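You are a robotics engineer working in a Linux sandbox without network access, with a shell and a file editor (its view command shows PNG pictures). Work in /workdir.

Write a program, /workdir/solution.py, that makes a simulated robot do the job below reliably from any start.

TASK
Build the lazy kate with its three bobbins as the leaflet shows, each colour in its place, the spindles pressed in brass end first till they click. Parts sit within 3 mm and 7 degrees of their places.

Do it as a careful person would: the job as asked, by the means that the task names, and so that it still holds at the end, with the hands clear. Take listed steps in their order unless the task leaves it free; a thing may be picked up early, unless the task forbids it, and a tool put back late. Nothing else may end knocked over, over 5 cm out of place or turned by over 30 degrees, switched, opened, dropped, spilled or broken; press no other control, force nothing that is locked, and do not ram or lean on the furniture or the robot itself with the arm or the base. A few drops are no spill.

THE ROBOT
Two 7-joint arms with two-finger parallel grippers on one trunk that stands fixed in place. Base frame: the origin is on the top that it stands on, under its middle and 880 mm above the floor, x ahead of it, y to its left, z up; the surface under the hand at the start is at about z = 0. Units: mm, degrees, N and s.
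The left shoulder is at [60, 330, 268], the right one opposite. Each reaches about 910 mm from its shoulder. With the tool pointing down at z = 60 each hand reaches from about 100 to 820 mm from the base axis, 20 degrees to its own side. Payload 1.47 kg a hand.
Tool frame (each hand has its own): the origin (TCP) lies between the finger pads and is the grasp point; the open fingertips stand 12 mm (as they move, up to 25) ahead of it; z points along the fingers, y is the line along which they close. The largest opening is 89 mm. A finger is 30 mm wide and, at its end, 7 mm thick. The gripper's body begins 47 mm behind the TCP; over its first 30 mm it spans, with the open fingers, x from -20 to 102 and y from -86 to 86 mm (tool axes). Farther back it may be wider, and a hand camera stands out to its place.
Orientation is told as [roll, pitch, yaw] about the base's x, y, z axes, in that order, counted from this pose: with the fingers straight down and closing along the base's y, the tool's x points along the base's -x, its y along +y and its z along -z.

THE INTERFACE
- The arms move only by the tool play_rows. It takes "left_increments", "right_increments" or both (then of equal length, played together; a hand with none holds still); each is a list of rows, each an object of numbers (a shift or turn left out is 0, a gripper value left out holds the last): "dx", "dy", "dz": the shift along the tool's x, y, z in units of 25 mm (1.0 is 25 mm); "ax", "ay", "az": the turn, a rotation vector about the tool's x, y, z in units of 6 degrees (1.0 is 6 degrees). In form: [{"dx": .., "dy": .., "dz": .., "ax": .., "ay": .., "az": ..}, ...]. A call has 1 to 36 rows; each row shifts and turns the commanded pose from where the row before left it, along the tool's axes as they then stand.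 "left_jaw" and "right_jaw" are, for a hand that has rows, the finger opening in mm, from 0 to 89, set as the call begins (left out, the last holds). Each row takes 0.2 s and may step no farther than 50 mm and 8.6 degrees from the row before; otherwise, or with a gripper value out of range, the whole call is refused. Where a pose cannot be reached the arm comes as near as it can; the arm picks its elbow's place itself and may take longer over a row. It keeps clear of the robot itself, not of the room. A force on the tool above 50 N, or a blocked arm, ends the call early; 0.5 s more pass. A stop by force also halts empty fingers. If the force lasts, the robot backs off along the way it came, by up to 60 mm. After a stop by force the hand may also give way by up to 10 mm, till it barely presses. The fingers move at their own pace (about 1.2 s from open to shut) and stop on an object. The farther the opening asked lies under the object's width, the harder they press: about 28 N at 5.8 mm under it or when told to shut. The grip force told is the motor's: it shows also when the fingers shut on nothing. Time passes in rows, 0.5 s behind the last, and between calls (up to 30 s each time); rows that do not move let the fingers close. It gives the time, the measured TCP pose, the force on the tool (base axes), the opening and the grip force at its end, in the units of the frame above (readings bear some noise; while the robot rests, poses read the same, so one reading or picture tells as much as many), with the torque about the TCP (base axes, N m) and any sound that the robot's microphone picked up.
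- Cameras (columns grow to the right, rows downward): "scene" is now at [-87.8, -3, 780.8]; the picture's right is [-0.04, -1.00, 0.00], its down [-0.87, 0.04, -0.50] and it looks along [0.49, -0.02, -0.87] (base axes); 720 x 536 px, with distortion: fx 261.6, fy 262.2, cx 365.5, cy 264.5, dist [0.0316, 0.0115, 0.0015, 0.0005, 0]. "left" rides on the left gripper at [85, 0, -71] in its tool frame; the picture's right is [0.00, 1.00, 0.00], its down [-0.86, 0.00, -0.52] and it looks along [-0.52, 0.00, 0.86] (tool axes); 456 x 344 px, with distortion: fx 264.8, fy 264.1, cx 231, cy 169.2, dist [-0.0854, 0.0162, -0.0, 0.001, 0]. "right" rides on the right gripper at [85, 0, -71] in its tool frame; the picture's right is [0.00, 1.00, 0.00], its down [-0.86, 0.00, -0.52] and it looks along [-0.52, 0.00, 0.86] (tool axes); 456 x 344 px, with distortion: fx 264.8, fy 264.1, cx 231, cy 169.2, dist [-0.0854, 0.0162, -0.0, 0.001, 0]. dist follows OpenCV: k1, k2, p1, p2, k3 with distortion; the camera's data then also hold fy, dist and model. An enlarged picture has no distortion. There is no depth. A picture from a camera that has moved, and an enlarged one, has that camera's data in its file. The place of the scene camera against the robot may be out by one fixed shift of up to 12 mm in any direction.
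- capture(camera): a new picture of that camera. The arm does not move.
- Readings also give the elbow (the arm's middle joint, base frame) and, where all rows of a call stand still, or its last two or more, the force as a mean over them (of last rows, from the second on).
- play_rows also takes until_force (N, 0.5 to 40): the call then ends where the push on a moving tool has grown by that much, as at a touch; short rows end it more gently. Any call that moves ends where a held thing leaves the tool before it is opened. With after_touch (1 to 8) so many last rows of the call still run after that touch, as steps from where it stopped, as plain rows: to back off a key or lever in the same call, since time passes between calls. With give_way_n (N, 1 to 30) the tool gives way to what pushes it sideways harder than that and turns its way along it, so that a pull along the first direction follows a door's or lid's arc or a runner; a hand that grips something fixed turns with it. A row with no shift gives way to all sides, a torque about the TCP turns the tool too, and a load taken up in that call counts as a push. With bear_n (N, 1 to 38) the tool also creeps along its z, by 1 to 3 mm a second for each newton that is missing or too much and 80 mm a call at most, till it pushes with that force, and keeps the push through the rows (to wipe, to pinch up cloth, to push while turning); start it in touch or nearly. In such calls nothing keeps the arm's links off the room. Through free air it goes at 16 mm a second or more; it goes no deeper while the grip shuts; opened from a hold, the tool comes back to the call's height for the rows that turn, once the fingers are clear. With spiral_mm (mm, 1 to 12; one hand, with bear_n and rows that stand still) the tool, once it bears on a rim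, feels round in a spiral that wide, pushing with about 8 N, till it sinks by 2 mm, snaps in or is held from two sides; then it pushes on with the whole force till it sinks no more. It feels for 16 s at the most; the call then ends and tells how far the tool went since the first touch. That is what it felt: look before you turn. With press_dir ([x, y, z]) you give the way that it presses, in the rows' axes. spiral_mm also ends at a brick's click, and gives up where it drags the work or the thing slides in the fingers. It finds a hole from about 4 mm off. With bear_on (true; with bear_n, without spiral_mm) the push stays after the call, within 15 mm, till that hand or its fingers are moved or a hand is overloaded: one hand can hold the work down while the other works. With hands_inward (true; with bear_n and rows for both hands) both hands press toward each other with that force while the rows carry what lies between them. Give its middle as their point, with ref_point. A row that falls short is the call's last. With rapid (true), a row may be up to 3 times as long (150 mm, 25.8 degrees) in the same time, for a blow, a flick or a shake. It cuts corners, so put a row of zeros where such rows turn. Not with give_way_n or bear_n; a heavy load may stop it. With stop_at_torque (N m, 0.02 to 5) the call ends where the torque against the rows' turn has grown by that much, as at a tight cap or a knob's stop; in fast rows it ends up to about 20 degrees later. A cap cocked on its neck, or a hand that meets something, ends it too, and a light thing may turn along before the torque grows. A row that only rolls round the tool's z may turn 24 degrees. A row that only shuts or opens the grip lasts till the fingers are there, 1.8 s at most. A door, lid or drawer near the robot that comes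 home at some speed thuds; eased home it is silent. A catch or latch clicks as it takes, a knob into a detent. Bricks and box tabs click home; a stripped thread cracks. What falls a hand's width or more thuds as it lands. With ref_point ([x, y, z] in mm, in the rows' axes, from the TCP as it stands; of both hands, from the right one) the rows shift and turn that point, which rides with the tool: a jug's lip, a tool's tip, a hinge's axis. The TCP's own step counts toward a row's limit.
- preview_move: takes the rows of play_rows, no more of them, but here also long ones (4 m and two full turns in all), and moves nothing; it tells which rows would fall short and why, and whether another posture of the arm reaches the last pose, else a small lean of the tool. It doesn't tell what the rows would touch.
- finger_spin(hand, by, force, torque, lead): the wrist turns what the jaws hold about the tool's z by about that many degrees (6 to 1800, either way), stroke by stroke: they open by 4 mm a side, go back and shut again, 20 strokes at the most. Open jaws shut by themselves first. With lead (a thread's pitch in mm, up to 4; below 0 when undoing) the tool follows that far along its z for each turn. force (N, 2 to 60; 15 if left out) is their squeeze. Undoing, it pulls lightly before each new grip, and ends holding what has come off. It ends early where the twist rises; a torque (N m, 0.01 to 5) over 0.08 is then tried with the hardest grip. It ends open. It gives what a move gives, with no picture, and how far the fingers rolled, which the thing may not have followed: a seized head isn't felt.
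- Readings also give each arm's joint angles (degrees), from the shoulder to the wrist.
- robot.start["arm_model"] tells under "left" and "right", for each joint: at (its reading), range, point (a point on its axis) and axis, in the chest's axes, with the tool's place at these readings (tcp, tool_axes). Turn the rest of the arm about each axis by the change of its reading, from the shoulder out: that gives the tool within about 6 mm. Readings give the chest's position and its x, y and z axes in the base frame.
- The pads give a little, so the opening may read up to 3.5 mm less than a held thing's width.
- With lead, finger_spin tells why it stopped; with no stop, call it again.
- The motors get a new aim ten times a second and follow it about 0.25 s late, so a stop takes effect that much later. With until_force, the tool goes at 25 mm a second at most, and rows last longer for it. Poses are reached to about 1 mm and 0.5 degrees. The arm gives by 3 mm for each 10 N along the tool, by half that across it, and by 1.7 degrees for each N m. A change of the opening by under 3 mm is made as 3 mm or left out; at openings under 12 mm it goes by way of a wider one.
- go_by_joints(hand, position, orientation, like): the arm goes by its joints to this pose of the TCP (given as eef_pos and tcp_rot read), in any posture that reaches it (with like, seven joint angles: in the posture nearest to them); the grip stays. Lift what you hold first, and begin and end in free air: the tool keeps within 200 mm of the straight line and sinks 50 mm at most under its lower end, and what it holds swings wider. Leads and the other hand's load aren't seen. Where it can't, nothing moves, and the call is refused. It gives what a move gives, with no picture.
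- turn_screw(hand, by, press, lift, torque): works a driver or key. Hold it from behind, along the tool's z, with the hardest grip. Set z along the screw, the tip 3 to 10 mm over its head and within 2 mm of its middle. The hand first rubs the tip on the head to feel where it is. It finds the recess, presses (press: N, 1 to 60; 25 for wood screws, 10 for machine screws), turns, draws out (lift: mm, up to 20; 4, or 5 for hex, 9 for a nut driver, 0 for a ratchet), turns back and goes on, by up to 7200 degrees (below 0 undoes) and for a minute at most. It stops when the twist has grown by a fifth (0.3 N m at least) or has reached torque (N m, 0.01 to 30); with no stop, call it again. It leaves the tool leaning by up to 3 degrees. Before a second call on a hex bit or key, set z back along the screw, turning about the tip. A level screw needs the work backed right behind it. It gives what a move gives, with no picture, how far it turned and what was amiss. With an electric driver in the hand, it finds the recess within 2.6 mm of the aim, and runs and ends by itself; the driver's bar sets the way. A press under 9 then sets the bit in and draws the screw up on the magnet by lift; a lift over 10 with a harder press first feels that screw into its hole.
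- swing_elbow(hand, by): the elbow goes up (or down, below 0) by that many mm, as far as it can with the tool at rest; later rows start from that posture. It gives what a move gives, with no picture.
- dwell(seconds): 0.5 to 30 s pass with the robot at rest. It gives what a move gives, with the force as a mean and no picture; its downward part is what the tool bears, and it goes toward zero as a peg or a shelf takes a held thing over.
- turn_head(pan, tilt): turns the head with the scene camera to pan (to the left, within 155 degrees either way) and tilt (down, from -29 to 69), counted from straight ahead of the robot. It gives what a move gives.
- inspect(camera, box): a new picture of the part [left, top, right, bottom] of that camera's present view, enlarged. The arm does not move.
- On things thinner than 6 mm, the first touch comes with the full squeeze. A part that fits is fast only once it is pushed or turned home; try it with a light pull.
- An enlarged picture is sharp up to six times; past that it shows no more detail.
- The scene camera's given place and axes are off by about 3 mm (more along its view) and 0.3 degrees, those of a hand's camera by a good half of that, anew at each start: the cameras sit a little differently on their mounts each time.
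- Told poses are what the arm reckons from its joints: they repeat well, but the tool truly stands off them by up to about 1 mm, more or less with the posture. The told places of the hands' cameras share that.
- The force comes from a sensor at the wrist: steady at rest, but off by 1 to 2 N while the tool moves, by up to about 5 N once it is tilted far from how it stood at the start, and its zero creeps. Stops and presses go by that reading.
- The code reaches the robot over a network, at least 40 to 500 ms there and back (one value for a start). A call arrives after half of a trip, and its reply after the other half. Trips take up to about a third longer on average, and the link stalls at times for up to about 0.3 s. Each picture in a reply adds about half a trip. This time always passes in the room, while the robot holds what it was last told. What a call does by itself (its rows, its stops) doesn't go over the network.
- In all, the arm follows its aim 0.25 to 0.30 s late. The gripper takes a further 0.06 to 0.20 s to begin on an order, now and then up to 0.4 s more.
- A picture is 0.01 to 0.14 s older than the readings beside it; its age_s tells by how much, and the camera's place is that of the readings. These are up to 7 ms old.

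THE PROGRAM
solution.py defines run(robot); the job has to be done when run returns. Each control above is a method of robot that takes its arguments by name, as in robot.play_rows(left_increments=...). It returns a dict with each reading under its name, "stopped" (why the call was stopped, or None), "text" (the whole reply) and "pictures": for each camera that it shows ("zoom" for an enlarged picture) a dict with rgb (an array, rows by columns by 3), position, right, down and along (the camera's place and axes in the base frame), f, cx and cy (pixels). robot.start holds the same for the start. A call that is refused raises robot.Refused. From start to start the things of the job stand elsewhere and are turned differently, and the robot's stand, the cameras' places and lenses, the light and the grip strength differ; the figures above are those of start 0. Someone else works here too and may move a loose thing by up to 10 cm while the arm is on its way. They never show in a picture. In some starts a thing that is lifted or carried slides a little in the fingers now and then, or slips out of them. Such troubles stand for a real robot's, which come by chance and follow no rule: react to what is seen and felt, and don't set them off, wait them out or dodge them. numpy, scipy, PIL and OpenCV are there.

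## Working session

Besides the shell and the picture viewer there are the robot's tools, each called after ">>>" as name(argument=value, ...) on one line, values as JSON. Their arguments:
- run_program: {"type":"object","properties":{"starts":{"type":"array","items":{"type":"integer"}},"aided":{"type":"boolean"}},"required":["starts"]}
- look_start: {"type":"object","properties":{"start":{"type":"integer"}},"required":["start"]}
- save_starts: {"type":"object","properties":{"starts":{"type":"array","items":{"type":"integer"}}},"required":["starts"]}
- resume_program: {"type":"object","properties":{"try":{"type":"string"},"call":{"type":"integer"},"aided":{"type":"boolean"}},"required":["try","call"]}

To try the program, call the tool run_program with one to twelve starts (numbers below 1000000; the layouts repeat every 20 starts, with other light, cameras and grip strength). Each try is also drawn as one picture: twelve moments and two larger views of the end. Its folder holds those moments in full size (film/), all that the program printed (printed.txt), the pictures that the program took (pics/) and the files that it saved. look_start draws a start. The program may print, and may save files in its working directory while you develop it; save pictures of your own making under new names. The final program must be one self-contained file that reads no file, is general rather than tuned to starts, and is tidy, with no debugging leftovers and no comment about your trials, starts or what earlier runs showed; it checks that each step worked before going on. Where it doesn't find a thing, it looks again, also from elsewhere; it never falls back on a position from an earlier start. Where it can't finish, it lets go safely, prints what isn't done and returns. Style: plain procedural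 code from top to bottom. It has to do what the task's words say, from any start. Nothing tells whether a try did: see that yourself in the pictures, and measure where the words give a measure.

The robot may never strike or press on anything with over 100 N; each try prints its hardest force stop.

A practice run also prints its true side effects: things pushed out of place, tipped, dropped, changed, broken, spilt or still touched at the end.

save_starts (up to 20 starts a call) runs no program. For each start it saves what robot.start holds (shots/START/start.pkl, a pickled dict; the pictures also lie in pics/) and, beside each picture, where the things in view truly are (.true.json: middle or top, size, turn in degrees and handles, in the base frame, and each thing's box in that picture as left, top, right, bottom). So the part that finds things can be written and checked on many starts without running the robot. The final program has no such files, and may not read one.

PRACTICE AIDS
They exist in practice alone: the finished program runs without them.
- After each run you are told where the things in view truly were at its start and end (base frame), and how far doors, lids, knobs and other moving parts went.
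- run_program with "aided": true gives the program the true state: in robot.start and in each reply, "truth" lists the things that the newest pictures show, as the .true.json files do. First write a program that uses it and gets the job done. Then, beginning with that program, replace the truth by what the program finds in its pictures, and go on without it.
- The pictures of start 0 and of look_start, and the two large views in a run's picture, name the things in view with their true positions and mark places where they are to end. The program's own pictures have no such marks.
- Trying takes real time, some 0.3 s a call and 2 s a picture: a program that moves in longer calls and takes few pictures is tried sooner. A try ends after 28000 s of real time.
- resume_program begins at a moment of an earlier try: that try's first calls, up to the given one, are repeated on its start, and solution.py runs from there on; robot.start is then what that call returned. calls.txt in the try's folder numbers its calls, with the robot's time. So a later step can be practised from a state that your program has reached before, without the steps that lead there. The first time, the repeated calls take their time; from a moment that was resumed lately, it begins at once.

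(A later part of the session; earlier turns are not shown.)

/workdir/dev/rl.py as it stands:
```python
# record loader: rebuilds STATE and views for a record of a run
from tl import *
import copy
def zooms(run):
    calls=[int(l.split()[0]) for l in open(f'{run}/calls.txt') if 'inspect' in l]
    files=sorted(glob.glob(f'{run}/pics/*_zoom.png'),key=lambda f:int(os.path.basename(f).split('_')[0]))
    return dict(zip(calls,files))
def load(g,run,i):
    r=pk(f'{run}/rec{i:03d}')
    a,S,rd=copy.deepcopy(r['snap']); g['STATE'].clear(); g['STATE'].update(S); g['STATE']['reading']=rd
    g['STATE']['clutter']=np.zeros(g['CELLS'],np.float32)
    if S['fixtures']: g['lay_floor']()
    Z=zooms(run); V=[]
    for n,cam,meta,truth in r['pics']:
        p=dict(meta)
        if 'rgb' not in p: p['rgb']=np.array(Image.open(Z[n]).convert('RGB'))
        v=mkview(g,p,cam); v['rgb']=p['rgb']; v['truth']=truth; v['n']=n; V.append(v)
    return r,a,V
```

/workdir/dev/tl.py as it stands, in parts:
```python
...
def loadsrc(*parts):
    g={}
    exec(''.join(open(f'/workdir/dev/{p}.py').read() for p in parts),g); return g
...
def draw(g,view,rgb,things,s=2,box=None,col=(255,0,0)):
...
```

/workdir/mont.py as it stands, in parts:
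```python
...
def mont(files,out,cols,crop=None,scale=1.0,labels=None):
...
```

```bash
cd /workdir; cat > dev/lg.sh <<'E'
#!/bin/bash
# lg.sh run from-pattern [n]: non-call lines
grep -v '^   #' /workdir/runs/$1/log.txt | sed -e 's/  */ /g' -e 's/ (0\.[0-9]s)//' -e 's/\[ /[/g' | cut -c1-${W:-200}
E
chmod +x dev/lg.sh; dev/lg.sh 018_start120 | head -75
```

```text
learn_room[0] #0 (2.6s): ['teal', 'orange', 'purple'] base [245.5 -35.7 25. ] bias {'scene': array([3.6, -15.1, 0. ]), 'left': array([-0.1, 0.2, 0. ]), 'right': array([0.1, -0.2, 0. ])} mount [array([
survey[1] #24 (10.9s): missing [] odd core teal [533.5 114.9 10.9] tilt 90.0 q=0.53 | err [-0.5 -0.1 0.9] true tilt 90; pulley teal [278. 354.2 20. ] tilt 0.0 q=0.39 | err [-1. -0.8 0. ] true tilt 0
=== JOB spindle None [265.9 49.2 100. ] t=49.0 wall=135
first_in_reach[2] #27: right [434.8 -195.7 130. ] lean,yaw [0.1 -0.2 0. ] -59 cost -10.6 open 24 rise None
look_closely[2] #29: spindle [435.8 -196.4 94. ] tilt 0.2 q=0.47
first_in_reach[3] #30: right [435.7 -196.4 130. ] lean,yaw [0.1 -0.1 0. ] -60 cost -15.9 open 24 rise None
first_in_reach[3] #34: right [266.4 48.8 135.5] lean,yaw [-0.2 -0.1 0. ] -60 cost 2.9 open None rise 0.0
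check_grip[3] #36: spindle [268. 47.8 133.3] tilt 0.5 q=0.43 grip [-0.9 -0.3 35.5] up [-0.6 -0. ]
sight_hole[4] #38: touch=False offset [0.3 -0.4 0. ] grip [-0.4 0.1 35.5] up [-0.6 -0. ]
press_in[5] #43: True
seen_height[5] #50: 0.5768881983594696 spindle [265.9 49.2 100. ] tilt 0.0 q=0.00
=== JOB spindle None [265.5 -35.8 100. ] t=99.5 wall=258
first_in_reach[6] #51: right [435.4 -240.6 130. ] lean,yaw [0.1 -0.1 0. ] -59 cost -15.9 open 24 rise None
look_closely[6] #53: spindle [435.5 -241.6 94. ] tilt 0.1 q=0.47
first_in_reach[7] #54: right [435.4 -241.6 130. ] lean,yaw [0.1 -0.1 0. ] -60 cost -15.9 open 24 rise None
first_in_reach[7] #58: right [264.8 -36.4 136. ] lean,yaw [-0. -0.2 0. ] -60 cost 0.0 open None rise 0.0
check_grip[7] #60: spindle [263.5 -38.8 134. ] tilt 0.4 q=0.49 grip [-0.8 -0.4 36. ] up [-0.4 -0.1]
sight_hole[8] #62: touch=False offset [0.3 0. 0. ] grip [-0.8 -0.5 36. ] up [-0.4 -0.1]
press_in[9] #67: True
seen_height[9] #74: -0.4945297199364944 spindle [265.5 -35.8 100. ] tilt 0.0 q=0.00
=== JOB spindle None [265. -120.8 100. ] t=136.7 wall=359
first_in_reach[10] #75: right [435.8 -285.7 130. ] lean,yaw [0. -0.1 0. ] -59 cost -15.9 open 24 rise None
look_closely[10] #77: spindle [435.6 -286. 94. ] tilt 0.4 q=0.46
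first_in_reach[11] #78: right [435.4 -285.9 130. ] lean,yaw [0.1 -0.2 0. ] -62 cost -15.7 open 24 rise None
first_in_reach[11] #82: right [265.1 -121.2 134.9] lean,yaw [0.3 0.3 -0. ] -62 cost 0.1 open None rise 0.0
check_grip[11] #84: spindle [264.9 -122.8 133.2] tilt 0.6 q=0.43 grip [-1.1 -0.4 34.9] up [-0.1 -0. ]
sight_hole[12] #86: touch=False offset [0.6 1.4 0. ] grip [-1. -0.2 34.9] up [-0.1 -0. ]
press_in[13] #89: True
seen_height[13] #96: -1.6953140865496437 spindle [265. -120.8 100. ] tilt 0.0 q=0.00
=== JOB pad None [265.9 49.2 42. ] t=171.5 wall=462
first_in_reach[14] #97: right [381.3 71.2 37.6] lean,yaw [0. -0. 0.] -40 cost -10.8 open 48 rise None
look_closely[14] #99: pad [382.5 70.6 16.6] tilt 2.0 q=0.56 | err [1.5 -1.4 0.6] true tilt 0
first_in_reach[15] #100: right [382.6 70.7 38.1] lean,yaw [-0.3 0.2 0. ] -35 cost -10.4 open 48 rise None
first_in_reach[15] #104: right [265.8 48.7 132.6] lean,yaw [2. 1.3 -0. ] -55 cost 38.0 open None rise 69.09558868408203
check_grip[15] #106: pad [265.9 47.9 191.5] tilt 2.4 q=0.26 | err [1.9 -1.1 0.5] true tilt 2 grip [-1. 0.4 21.3] up [0.3 0.2]
check_grip[16] #109: pad [265.5 49.6 152.4] tilt 0.4 q=0.17 | err [2.5 -1.4 0.4] true tilt 1 grip [-1. 0.4 21.3] up [0.3 0.2]
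seen_height[17] #112: -0.20062972504084797 pad [265.9 49.2 42. ] tilt 0.0 q=0.00 | err [2.9 -1.8 -0. ] true tilt 0
=== JOB pad None [265.5 -35.8 42. ] t=200.3 wall=556
first_in_reach[18] #113: right [339.6 -96.9 37.6] lean,yaw [0. -0. 0.] -180 cost -10.5 open 48 rise None
look_closely[18] #115: pad [338.9 -97.1 16.5] tilt 1.7 q=0.58 | err [-0.1 -1.1 0.5] true tilt 0
first_in_reach[19] #116: right [338.9 -97.1 38. ] lean,yaw [-0. -0. 0.] -177 cost -12.6 open 48 rise None
first_in_reach[19] #121: right [269.9 -36.3 132.7] lean,yaw [1.9 -0.2 0. ] -67 cost 35.3 open None rise 65.8212661743164
check_grip[19] #123: pad [265.7 -32.4 197. ] tilt 0.9 q=0.22 | err [-2.3 0.6 4. ] true tilt 2 grip [5.3 -2.1 20.9] up [0.6 0.1]
check_grip[20] #126: pad [265.5 -36.8 185.8] tilt 0.1 q=0.15 | err [-2.5 1.2 2.8] true tilt 33 grip [5.3 -2.1 20.9] up [0.6 0.1]
check_grip[21] #128: pad [265.3 -36.9 195.4] tilt 0.1 q=0.17 | err [-2.7 1.1 3.4] true tilt 33 grip [5.3 -2.1 20.9] up [0.6 0.1]
check_grip[22] #131: pad [265. -35.9 181.1] tilt 0.1 q=0.16 | err [-2. 0.1 3.1] true tilt 33 grip [5.3 -2.1 20.9] up [0.6 0.1]
check_grip[23] #133: pad [265.1 -35.6 192. ] tilt 0.1 q=0.17 | err [-1.9 0.4 3. ] true tilt 33 grip [5.3 -2.1 20.9] up [0.6 0.1]
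check_grip[24] #136: pad [265.1 -35.8 180.2] tilt 0.1 q=0.15 | err [-1.9 0.2 0.2] true tilt 33 grip [5.3 -2.1 20.9] up [0.6 0.1]
check_grip[25] #138: pad [265.1 -35.7 192.8] tilt 0.1 q=0.16 | err [-1.9 0.3 0.8] true tilt 33 grip [5.3 -2.1 20.9] up [0.6 0.1]
check_grip[26] #141: pad [265.6 -36.3 179.4] tilt 0.1 q=0.14 | err [-2.4 0.7 0.4] true tilt 33 grip [5.3 -2.1 20.9] up [0.6 0.1]
check_grip[27] #143: pad [265.7 -35.7 191.9] tilt 0.1 q=0.14 | err [-2.3 0.3 -0.1] true tilt 33 grip [5.3 -2.1 20.9] up [0.6 0.1]
check_grip[28] #146: pad [267. -35.5 180.8] tilt 0.4 q=0.11 | err [-2. 0.5 -0.2] true tilt 33 grip [5.3 -2.1 20.9] up [0.6 0.1]
check_grip[29] #148: pad [267.2 -35.2 191.8] tilt 0.4 q=0.15 | err [-1.8 0.8 -0.2] true tilt 33 grip [5.3 -2.1 20.9] up [0.6 0.1]
check_grip[30] #151: pad [263.8 -35.9 177.8] tilt 0.2 q=0.16 | err [-2.2 0.1 -0.2] true tilt 33 grip [5.3 -2.1 20.9] up [0.6 0.1]
check_grip[31] #153: pad [264. -35.7 192.3] tilt 0.1 q=0.15 | err [-2. 0.3 0.3] true tilt 33 grip [5.3 -2.1 20.9] up [0.6 0.1]
check_grip[32] #156: pad [265.8 -34.8 180. ] tilt 0.2 q=0.13 | err [-2.2 0.2 -1. ] true tilt 32 grip [5.3 -2.1 20.9] up [0.6 0.1]
check_grip[33] #158: pad [266. -34.8 193. ] tilt 0.1 q=0.18 | err [-2. 0.2 0. ] true tilt 32 grip [5.3 -2.1 20.9] up [0.6 0.1]
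check_grip[34] #161: pad [265.6 -36.7 175.8] tilt 0.3 q=0.11 | err [-2.4 0.3 -3.2] true tilt 33 grip [5.3 -2.1 20.9] up [0.6 0.1]
check_grip[35] #163: pad [265.2 -37.3 192.3] tilt 0.3 q=0.19 | err [-2.8 0.7 -2.7] true tilt 33 grip [5.3 -2.1 20.9] up [0.6 0.1]
check_grip[36] #166: pad [264.1 -37.5 175.3] tilt 0.1 q=0.14 | err [-1.9 0.5 -2.7] true tilt 33 grip [5.3 -2.1 20.9] up [0.6 0.1]
check_grip[37] #168: pad [263.9 -37.9 191.9] tilt 0.1 q=0.20 | err [-2.1 1.1 -3.1] true tilt 33 grip [5.3 -2.1 20.9] up [0.6 0.1]
check_grip[38] #171: pad [263.6 -34.4 173.4] tilt 0.1 q=0.11 | err [-2.4 1.6 -4.6] true tilt 35 grip [5.3 -2.1 20.9] up [0.6 0.1]
seen_height[39] #174: None pad [265.5 -35.8 42. ] tilt 0.0 q=0.00 | err [2.5 -86.8 -0. ] true tilt 0
!! the pad isn't in its place
survey[40] #177 (6.7s): missing [] odd core teal [533.5 114.9 10.9] tilt 90.0 q=0.53 | err [-0.5 -0.1 0.9] true tilt 90; pulley teal [278. 354.2 20. ] tilt 0.0 q=0.39 | err [-1. -0.8 0. ] true tilt 0;
first_in_reach[41] #180: right [277. -257. 37.6] lean,yaw [0. -0. 0.] -60 cost -10.8 open 48 rise None
look_closely[41] #182: pad [275.9 -255.8 16. ] tilt 0.0 q=0.61 | err [-0.1 0.2 0. ] true tilt 0
first_in_reach[42] #183: right [275.9 -255.8 37.6] lean,yaw [0. -0. 0.] -60 cost -16.0 open 48 rise None
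first_in_reach[42] #187: right [264.7 -36.5 132.5] lean,yaw [-0.1 -0.1 0. ] -60 cost 34.8 open None rise 69.50617980957031
check_grip[42] #189: pad [262.8 -35.8 193.3] tilt 0.3 q=0.31 | err [0.8 -0.8 1.3] true tilt 0 grip [-0.3 0.3 20.3] up [-0.3 0.1]
check_grip[43] #194: pad [263.7 -33.1 170.7] tilt 6.6 q=0.17 | err [-0.3 0.9 -1.3] true tilt 22 grip [2.9 -0.1 21.2] up [-6.9 0. ]
seen_height[44] #197: 6.624994548958973 pad [265.5 -35.8 42. ] tilt 0.0 q=0.00 | err [0.5 -0.8 -0. ] true tilt 0
push_down[45] #198: False
seen_height[45] #201: 6.7361788740428565 pad [265.5 -35.8 42. ] tilt 0.0 q=0.00 | err [0.5 -0.8 -0. ] true tilt 0
push_down[46] #202: False
```

```bash
cd /workdir && cat > dev/u3.py <<'E'
# overlays of records: u3.py run idx...
from rl import *
g=loadsrc('p1','p2','p3','p4','p5')
ims=[];L=[]
for arg in sys.argv[1:]:
  run,idx=arg.split(':'); run=glob.glob(f'/workdir/runs/{run}')[0]
  for i in map(int,idx.split(',')):
    r,a,V=load(g,run,i); S=g['STATE']
    if r['name'] in('check_grip','sight_hole'):
        h=a[0]; H=r['after'][1][h]; T=[dict(kind=H['kind'],pose=g['compose'](g['tool_pose'](h),H['grip']))]
    elif r['name']=='look_closely': T=[r['after'][0][1]]
    elif r['name']=='seen_height': T=[a[1]]
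    else: T=r['after'][2]
    for v in V:
        ims.append(draw(g,v,v['rgb'],T,s=1)); L.append(f"{run[-3:]} {i} {r['name']} #{v['n']}")
mont(ims,'/workdir/m1.png',int(os.environ.get('C',3)),labels=L,scale=float(os.environ.get('S',1)))
E
cd dev; python3 u3.py 018*120:14,15,16,18,19,20,39,42,43; sed -n '/JOB pad None .265.5/,/check_grip.20/p' ../runs/018_start120/log.txt | cut -c1-150
```

```text
=== JOB pad None [265.5 -35.8  42. ] t=200.3 wall=556
first_in_reach[18] #113 (0.0s): right [339.6 -96.9  37.6] lean,yaw [ 0. -0.  0.] -180 cost -10.5 open 48 rise None
   #115 t=207.2 r n=22 p=[338.9 -98.8 114.2] r=[0.4, 0.0, 179.9] F=[0.2, -0.3, -0.5] w=48.4 
look_closely[18] #115 (0.2s): pad  [338.9 -97.1  16.5] tilt 1.7 q=0.58 | err [-0.1 -1.1  0.5] true tilt 0
first_in_reach[19] #116 (0.0s): right [338.9 -97.1  38. ] lean,yaw [-0. -0.  0.] -177 cost -12.6 open 48 rise None
   #117 t=209.2 r n=1 p=[338.4 -98.9 114.7] r=[0.4, 0.0, -177.2] F=[0.1, -0.4, 0.2] w=48.4 
   #118 t=213.4 r n=16 g p=[338.  -98.8  39.2] r=[0.4, 0.0, -177.3] F=[0.4, -0.8, -0.1] w=48.4 
   #119 t=214.5 r n=1 p=[ 337.6 -101.1   41.4] r=[0.4, 0.0, -177.3] F=[0.3, -0.4, 0.2] w=48.4 
   #120 t=216.2 r n=1 p=[ 337.6 -101.1   41.4] r=[0.9, 0.0, -177.3] F=[0.1, -0.9, 0.0] w=28.8 
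   #121 t=218.4 r n=6 p=[338.1 -99.  114. ] r=[0.4, -0.1, -177.3] F=[-0.1, -0.1, 0.4] w=28.8 
first_in_reach[19] #121 (0.0s): right [269.9 -36.3 132.7] lean,yaw [ 1.9 -0.2  0. ] -67 cost 35.3 open None rise 65.8212661743164
   #123 t=224.2 r n=22 p=[269.8 -37.1 217.8] r=[0.4, 1.5, -67.4] F=[0.3, -0.5, -0.1] w=28.8 
check_grip[19] #123 (0.2s): pad  [265.7 -32.4 197. ] tilt 0.9 q=0.22 | err [-2.3  0.6  4. ] true tilt 2 grip [ 5.3 -2.1 20.9] up [0.6 0.1]
   #125 t=226.1 r n=1 p=[268.7 -41.5 208.6] r=[0.0, 0.6, -67.5] F=[0.1, -0.2, -0.2] w=28.8 
   #126 t=227.6 r n=16 g p=[269.6 -41.2 206.7] r=[0.0, 0.6, -67.5] F=[0.2, -0.2, -0.5] w=28.8 stopped in row 3 (right hand): the force on the tool cha
check_grip[20] #126 (0.2s): pad  [265.5 -36.8 185.8] tilt 0.1 q=0.15 | err [-2.5  1.2  2.8] true tilt 33 grip [ 5.3 -2.1 20.9] up [0.6 0.1]
```

View /workdir/m1.png

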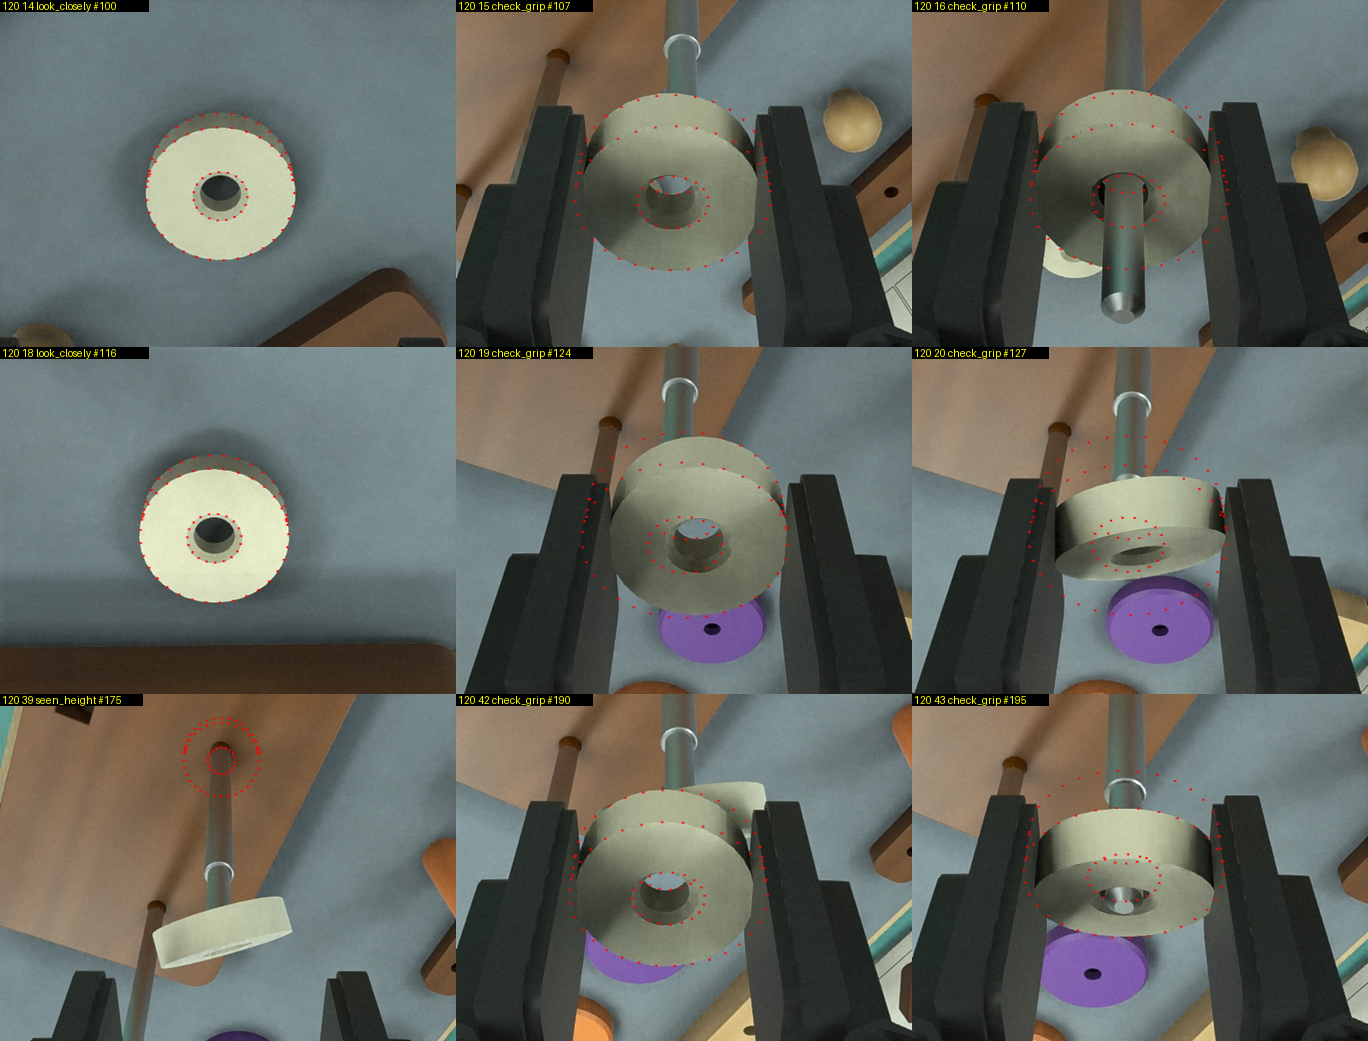

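```bash
cd /workdir && for s in 120 122; do echo == $s; grep -n -B4 'stopped on its way' runs/018_start$s/log.txt | sed -e 's/  */ /g' | cut -c1-330 | head -14; done; W=420 dev/lg.sh 018_start120 | grep survey | tail -2; W=200 dev/lg.sh 018_start122 | sed -n '/JOB pad/,$p' | head -42
```

```text
== 120
219- #211 t=358.2 go_by_joints 
220-survey[47] #211 (1.5s): missing [] odd core teal [533.5 114.9 10.9] tilt 90.0 q=0.53 | err [-0.5 -0.1 0.9] true tilt 90; pulley teal [278. 354.2 20. ] tilt 0.0 q=0.39 | err [-1. -0.8 0. ] true tilt 0; pad [ 448.3 -671.4 15.9] tilt 90.0 q=0.59 | err [ 183.3 -636.4 -26.1] true tilt 0
221-first_in_reach[48] #214 (0.0s): right [ 446.7 -672.7 29.8] lean,yaw [-18.7 23.4 0. ] -141 cost 66.9 open 48 rise None
222- #216 t=367.9 r n=26 p=[ 449.1 -669.4 165.6] r=[-0.8, -30.4, -141.0] F=[-1.6, -0.9, 2.9] w=48.0 stopped in row 25 (right hand): the force on the tool passed its limit the right forearm leant on something, up to 22 N stops so far: 1, the hardest at 50 N
223:!! the right hand was stopped on its way
224- #217 t=369.2 r n=8 p=[ 448.2 -670. 167.8] r=[-0.7, -30.4, -141.2] F=[-0.4, -0.5, -0.1] w=47.7 stopped in row 2 (right hand): the arm was blocked; the commanded pose the right forearm leant on something, up to 16 N stops so far: 2, the hardest at 50 N
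225:!! the right hand was stopped on its way
--
227- #219 t=375.0 go_by_joints 
228-survey[48] #217 (0.5s): missing [] odd core teal [533.5 114.9 10.9] tilt 90.0 q=0.53 | err [-0.5 -0.1 0.9] true tilt 90; pulley teal [278. 354.2 20. ] tilt 0.0 q=0.39 | err [-1. -0.8 0. ] true tilt 0; pad [ 448.3 -671.4 15.9] tilt 90.0 q=0.59 | err [ 183.3 -636.4 -26.1] true tilt 0
229-first_in_reach[49] #222 (0.0s): right [ 446.7 -672.7 29.8] lean,yaw [-18.7 23.4 0. ] -141 cost 66.9 open 48 rise None
230- #224 t=384.2 r n=26 p=[ 447.9 -675.4 167.4] r=[-1.2, -30.2, -141.2] F=[-1.9, 1.8, 3.8] w=53.9 stopped in row 25 (right hand): the force on the tool passed its limit stops so far: 3, the hardest at 77 N
231:!! the right hand was stopped on its way
--
== 122
202- #189 t=351.1 go_by_joints 
203-survey[34] #189 (6.8s): missing [] odd pad [ 456.2 -701.6 15.9] tilt 90.0 q=0.54 | err [ 190.2 -666.6 -26.1] true tilt 0
204-first_in_reach[35] #192 (0.0s): right [ 454.6 -702.8 29.8] lean,yaw [-18.3 23.8 0. ] -142 cost 67.0 open 48 rise None
205- #194 t=365.4 r n=26 p=[ 440.4 -676.7 202.7] r=[-7.2, -27.0, -129.7] F=[-1.7, 3.4, 2.7] w=56.1 stopped in row 21 (right hand): the force on the tool passed its limit stops so far: 1, the hardest at 58 N
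206:!! the right hand was stopped on its way
--
231-!! the hand finds no room or doesn't reach
232-survey[37] #220 (9.6s): missing [] odd pad [166.8 -88.9 27.5] tilt 71.6 q=0.79 | err [-99.2 -53.9 -14.5] true tilt 0
233-first_in_reach[38] #223 (0.0s): right [162.9 -88.9 41.2] lean,yaw [ 0. 20. -0.] -180 cost 21.9 open 48 rise None
234- #225 t=416.7 r n=25 p=[ 435.5 -647.6 297.9] r=[-17.5, -16.4, -115.2] F=[0.2, -0.5, 0.9] w=48.4 stopped in row 3 (right hand): the force on the tool passed its limit stops so far: 3, the hardest at 69 N
235:!! the right hand was stopped on its way
survey[51] #240: missing [] odd core teal [533.5 114.9 10.9] tilt 90.0 q=0.53 | err [-0.5 -0.1 0.9] true tilt 90; pulley teal [278. 354.2 20. ] tilt 0.0 q=0.39 | err [-1. -0.8 0. ] true tilt 0; pad [448.3 -671.4 15.9] tilt 90.0 q=0.59 | err [183.3 -636.4 -26.1] true tilt 0
survey[52] #247: missing [] odd core teal [533.5 114.9 10.9] tilt 90.0 q=0.53 | err [-0.5 -0.1 0.9] true tilt 90; pulley teal [278. 354.2 20. ] tilt 0.0 q=0.39 | err [-1. -0.8 0. ] true tilt 0; pad [448.3 -671.4 15.9] tilt 90.0 q=0.59 | err [183.3 -636.4 -26.1] true tilt 0
=== JOB pad None [264.9 50.1 42. ] t=175.6 wall=485
first_in_reach[15] #101: left [210.6 122.6 37.6] lean,yaw [0. -0. 0.] 80 cost -9.9 open 48 rise None
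look_closely[15] #105: pad [209.5 124.6 16.6] tilt 2.1 q=0.59 | err [-0.5 0.6 0.6] true tilt 0
first_in_reach[16] #106: left [209.7 124.6 38.1] lean,yaw [0.1 0.4 -0. ] 81 cost -14.8 open 48 rise None
first_in_reach[16] #110: left [264.8 50.9 132.6] lean,yaw [-1.8 1.3 0. ] 61 cost 34.9 open None rise 68.92716979980469
check_grip[16] #112: pad [262.9 49.6 192.7] tilt 2.5 q=0.40 | err [-0.1 -0.4 1.7] true tilt 2 grip [1.2 0.4 20.7] up [-0.3 -0.2]
check_grip[17] #115: pad [264.8 49.9 154.5] tilt 0.2 q=0.26 | err [-0.2 -0.1 1.5] true tilt 0 grip [1.2 0.4 20.7] up [-0.3 -0.2]
seen_height[18] #118: 3.2574528125925895 pad [264.9 50.1 42. ] tilt 0.0 q=0.00 | err [-0.1 -0.9 -0. ] true tilt 0
push_down[19] #119: False
seen_height[19] #122: 3.289764627522416 pad [264.9 50.1 42. ] tilt 0.0 q=0.00 | err [-0.1 -0.9 -0. ] true tilt 0
push_down[20] #123: False
seen_height[20] #126: 2.8958728184119167 pad [264.9 50.1 42. ] tilt 0.0 q=0.00 | err [-0.1 -0.9 -0. ] true tilt 0
=== JOB pad None [264.9 -34.9 42. ] t=226.1 wall=604
first_in_reach[21] #127: left [361.1 -76.5 37.6] lean,yaw [0. -0. 0.] 60 cost -11.4 open 48 rise None
look_closely[21] #129: pad [362.8 -75.5 16.6] tilt 2.2 q=0.56 | err [-0.2 0.5 0.6] true tilt 0
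first_in_reach[22] #130: left [362.7 -75.4 38.2] lean,yaw [-0.2 -0.3 0. ] 60 cost -10.8 open 48 rise None
first_in_reach[22] #135: left [267.2 -34.1 132.6] lean,yaw [-1.6 1. 0. ] 60 cost 34.8 open None rise 65.47264099121094
check_grip[22] #137: pad [265.5 -35.8 192. ] tilt 1.4 q=0.35 | err [0.5 0.2 -0. ] true tilt 2 grip [1.7 -0.2 26.6] up [0.2 -0.1]
check_grip[23] #140: pad [264.7 -34.7 153.2] tilt 0.5 q=0.32 | err [-0.3 0.3 0.2] true tilt 1 grip [1.6 0.1 25.6] up [-0.2 -0. ]
seen_height[24] #143: 3.703547691032206 pad [264.9 -34.9 42. ] tilt 0.0 q=0.00 | err [-0.1 -0.9 -0. ] true tilt 0
push_down[25] #144: False
seen_height[25] #147: 3.4189137834733714 pad [264.9 -34.9 42. ] tilt 0.0 q=0.00 | err [-0.1 -0.9 -0. ] true tilt 0
push_down[26] #148: False
seen_height[26] #151: 3.3962534163481592 pad [264.9 -34.9 42. ] tilt 0.0 q=0.00 | err [-0.1 -0.9 -0. ] true tilt 0
push_down[27] #152: False
!! the pad isn't in its place
survey[27] #157 (1.7s): missing [] odd 
first_in_reach[28] #160: right [334.6 -207.4 37.6] lean,yaw [0. -0. 0.] -30 cost -10.6 open 48 rise None
look_closely[28] #162: pad [337. -207.2 16.5] tilt 1.9 q=0.60 | err [0. 0.8 0.5] true tilt 0
first_in_reach[29] #163: right [337.1 -207.1 38.1] lean,yaw [-0.3 0.2 0. ] -27 cost -14.5 open 48 rise None
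first_in_reach[29] #167: right [264.9 -36.6 132.6] lean,yaw [1.6 1. -0. ] -57 cost 35.5 open None rise 69.56636047363281
check_grip[29] #169: pad [263.3 -35. 192.7] tilt 3.1 q=0.32 | err [-0.7 1. 1.7] true tilt 2 grip [1.2 0.1 19.5] up [-1.5 -0.1]
check_grip[30] #172: pad [265.1 -34.3 153. ] tilt 0.5 q=0.24 | err [-0.9 0.7 1. ] true tilt 1 grip [1.7 0.6 19.9] up [-1.7 -0.5]
seen_height[31] #175: 12.001675489783779 pad [264.9 -34.9 42. ] tilt 0.0 q=0.00 | err [-1.1 0.1 -0. ] true tilt 0
push_down[32] #176: False
seen_height[32] #179: 12.064178315859316 pad [264.9 -34.9 42. ] tilt 0.0 q=0.00 | err [-1.1 0.1 -0. ] true tilt 0
push_down[33] #180: False
seen_height[33] #183: 12.097123132314259 pad [264.9 -34.9 42. ] tilt 0.0 q=0.00 | err [-1.1 0.1 -0. ] true tilt 0
push_down[34] #184: False
!! the pad isn't in its place
survey[34] #189 (6.8s): missing [] odd pad [456.2 -701.6 15.9] tilt 90.0 q=0.54 | err [190.2 -666.6 -26.1] true tilt 0
first_in_reach[35] #192: right [454.6 -702.8 29.8] lean,yaw [-18.3 23.8 0. ] -142 cost 67.0 open 48 rise None
```

```bash
cd /workdir && W=190 dev/lg.sh 018_start127 | sed -n '/JOB pad/,$p' | grep -v "^first_in.*open None" | awk '!/^check_grip/ || (c++%4==0)' | head -50; for s in 120 122 127 135; do echo $s $(grep -c 'sight_hole.*touch=True' runs/018_start$s/log.txt) $(grep press_in runs/018_start$s/log.txt | cut -d: -f2); done
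```

```text
=== JOB pad None [264.7 -49.8 42. ] t=144.0 wall=397
first_in_reach[15] #105: right [354.5 -45.8 37.6] lean,yaw [0. -0. 0.] -40 cost 21.6 open 48 rise None
look_closely[15] #107: pad [350.9 -40.4 16. ] tilt 0.0 q=0.61 | err [0.9 -0.4 0. ] true tilt 0
first_in_reach[16] #108: left [348.5 -43.3 39.8] lean,yaw [7.7 -6.4 0. ] 50 cost 16.9 open 40 rise None
look_closely[16] #112: pad [350.4 -39.3 16. ] tilt 0.0 q=0.55 | err [0.4 0.7 0. ] true tilt 0
first_in_reach[17] #113: left [348. -42.1 39.8] lean,yaw [7.7 -6.4 0. ] 50 cost 11.8 open 40 rise None
!! the fingers didn't get the pad
survey[17] #120: missing [] odd pad [475.4 62.8 12. ] tilt 26.9 q=0.52 | err [-2.6 -1.2 1. ] true tilt 28; pulley purple [374. 311.6 17.8] tilt 21.9 q=0.47 | err [-1. -2.4 0.8] true tilt 21
first_in_reach[18] #123: left [480.9 60.3 32.7] lean,yaw [6.8 14.9 -0. ] 29 cost 1.1 open 48 rise None
look_closely[18] #125: pad [478.9 64.6 10.8] tilt 27.3 q=0.56 | err [0.9 0.6 -0.2] true tilt 28
first_in_reach[19] #126: left [482.6 59.4 32. ] lean,yaw [14. 9.9 -0. ] 35 cost -1.5 open 48 rise None
check_grip[19] #132: pad [263.8 -49.6 192.8] tilt 1.5 q=0.29 | err [-1.2 -0.6 0.8] true tilt 2 grip [-1. 0.1 23. ] up [-21.8 -1.3]
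seen_height[23] #143: None pad [264.7 -49.8 42. ] tilt 0.0 q=0.00 | err [-66.3 -12.8 20. ] true tilt 25
!! the pad isn't in its place
survey[24] #146 (3.2s): missing [] odd pulley purple [374. 311.6 17.8] tilt 21.9 q=0.47 | err [-1. -2.4 0.8] true tilt 21; pad [329.2 -38.5 23.3] tilt 29.6 q=0.36 | err [-1.8 -1.5 1.3] true 
first_in_reach[25] #149: left [294.1 217. 37.6] lean,yaw [0. -0. 0.] 40 cost -10.7 open 48 rise None
look_closely[25] #151: pad [296.2 218.4 16.8] tilt 2.9 q=0.59 | err [1.2 0.4 0.8] true tilt 0
first_in_reach[26] #152: left [295.8 219. 38.3] lean,yaw [-1.5 -1.1 0. ] 36 cost -14.1 open 48 rise None
check_grip[26] #158: pad [263.9 -47.3 189.8] tilt 1.4 q=0.29 | err [1.9 0.7 -0.2] true tilt 2 grip [-1. -1. 21.7] up [2.9 -0.8]
seen_height[28] #164: 3.097803220359026 pad [264.7 -49.8 42. ] tilt 0.0 q=0.00 | err [-0.3 -0.8 0. ] true tilt 0
push_down[29] #165: False
seen_height[29] #168: 2.5531089592781697 pad [264.7 -49.8 42. ] tilt 0.0 q=0.00 | err [0.7 -0.8 0. ] true tilt 0
=== JOB pad None [264.8 -134.8 42. ] t=241.6 wall=669
first_in_reach[30] #169: left [357.9 -42. 37.6] lean,yaw [0. -0. 0.] 160 cost 36.9 open 48 rise None
look_closely[30] #171: pad [349.6 -40. 16. ] tilt 0.0 q=0.46 | err [-0.4 0. 0. ] true tilt 0
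first_in_reach[31] #172: left [353.3 -40.6 39.8] lean,yaw [1.7 9.8 -0. ] 170 cost 51.7 open 40 rise None
check_grip[33] #184: pad [264.7 -133.6 191.9] tilt 1.3 q=0.28 | err [1.7 4.4 -3.1] true tilt 2 grip [-2.7 1. 27.6] up [-7.8 -2.5]
check_grip[37] #194: pad [265.4 -133.8 191.9] tilt 0.6 q=0.25 | err [2.4 4.2 -3.1] true tilt 3 grip [-3.3 0.6 27.6] up [-8.2 -2.2]
check_grip[41] #204: pad [265.8 -135.2 192. ] tilt 0.4 q=0.28 | err [3.8 5.8 -5. ] true tilt 3 grip [-5. 0.4 30.3] up [-7.7 -0.4]
check_grip[45] #214: pad [264. -133.2 191.3] tilt 0.2 q=0.25 | err [4. 5.8 -4.7] true tilt 2 grip [-4.9 0.5 29.9] up [-7.9 -0.2]
check_grip[49] #224: pad [262.4 -135.6 191.7] tilt 0.2 q=0.24 | err [3.4 6.4 -5.3] true tilt 2 grip [-4.9 0.4 29.9] up [-7.6 -0.4]
check_grip[53] #234: pad [266.2 -136.2 191.6] tilt 0.2 q=0.26 | err [3.2 5.8 -4.4] true tilt 2 grip [-4.8 0.5 29.8] up [-7.4 0.1]
!! the pad doesn't go in
put_down[55] #239: None
survey[55] #245 (1.8s): missing [] odd pulley purple [374. 311.6 17.8] tilt 21.9 q=0.47 | err [-1. -2.4 0.8] true tilt 21; pad [249.7 364.7 9.8] tilt 23.4 q=0.51 | err [-0.3 -0.3 -0.2] true 
first_in_reach[56] #248: left [239.3 347.9 25.6] lean,yaw [0. -0. 0.] 60 cost 12.7 open 48 rise None
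look_closely[56] #250: pad [240.8 349.8 4. ] tilt 0.0 q=0.50 | err [0.8 0.8 0. ] true tilt 0
first_in_reach[57] #251: left [240.8 349.8 25.6] lean,yaw [0. -0. 0.] 60 cost 7.5 open 48 rise None
seen_height[59] #263: 11.070635236003156 pad [264.8 -134.8 42. ] tilt 0.0 q=0.00 | err [-0.2 -0.8 -7. ] true tilt 9
push_down[60] #264: False
seen_height[60] #267: 10.28467218847564 pad [264.8 -134.8 42. ] tilt 0.0 q=0.00 | err [-0.2 -0.8 -7. ] true tilt 9
push_down[61] #268: False
seen_height[61] #271: 11.129434954297956 pad [264.8 -134.8 42. ] tilt 0.0 q=0.00 | err [-0.2 -0.8 -7. ] true tilt 9
push_down[62] #272: False
!! the pad isn't in its place
survey[62] #277 (9.5s): missing [] odd pulley purple [374. 311.6 17.8] tilt 21.9 q=0.47 | err [-1. -2.4 0.8] true tilt 21; pad [266.1 -135.7 44.1] tilt 8.1 q=0.44 | err [1.1 -1.7 -4.9] true 
first_in_reach[63] #280: raised
!! the hand finds no room or doesn't reach
survey[63] #284: missing [] odd pulley purple [374. 311.6 17.8] tilt 21.9 q=0.47 | err [-1. -2.4 0.8] true tilt 21; pad [266.1 -135.7 44.1] tilt 8.1 q=0.44 | err [1.1 -1.7 -4.9] true tilt 9;
first_in_reach[64] #287: raised
120 0 True True True
122 1 True True True
127 1 True True True
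135 0 True True True
```

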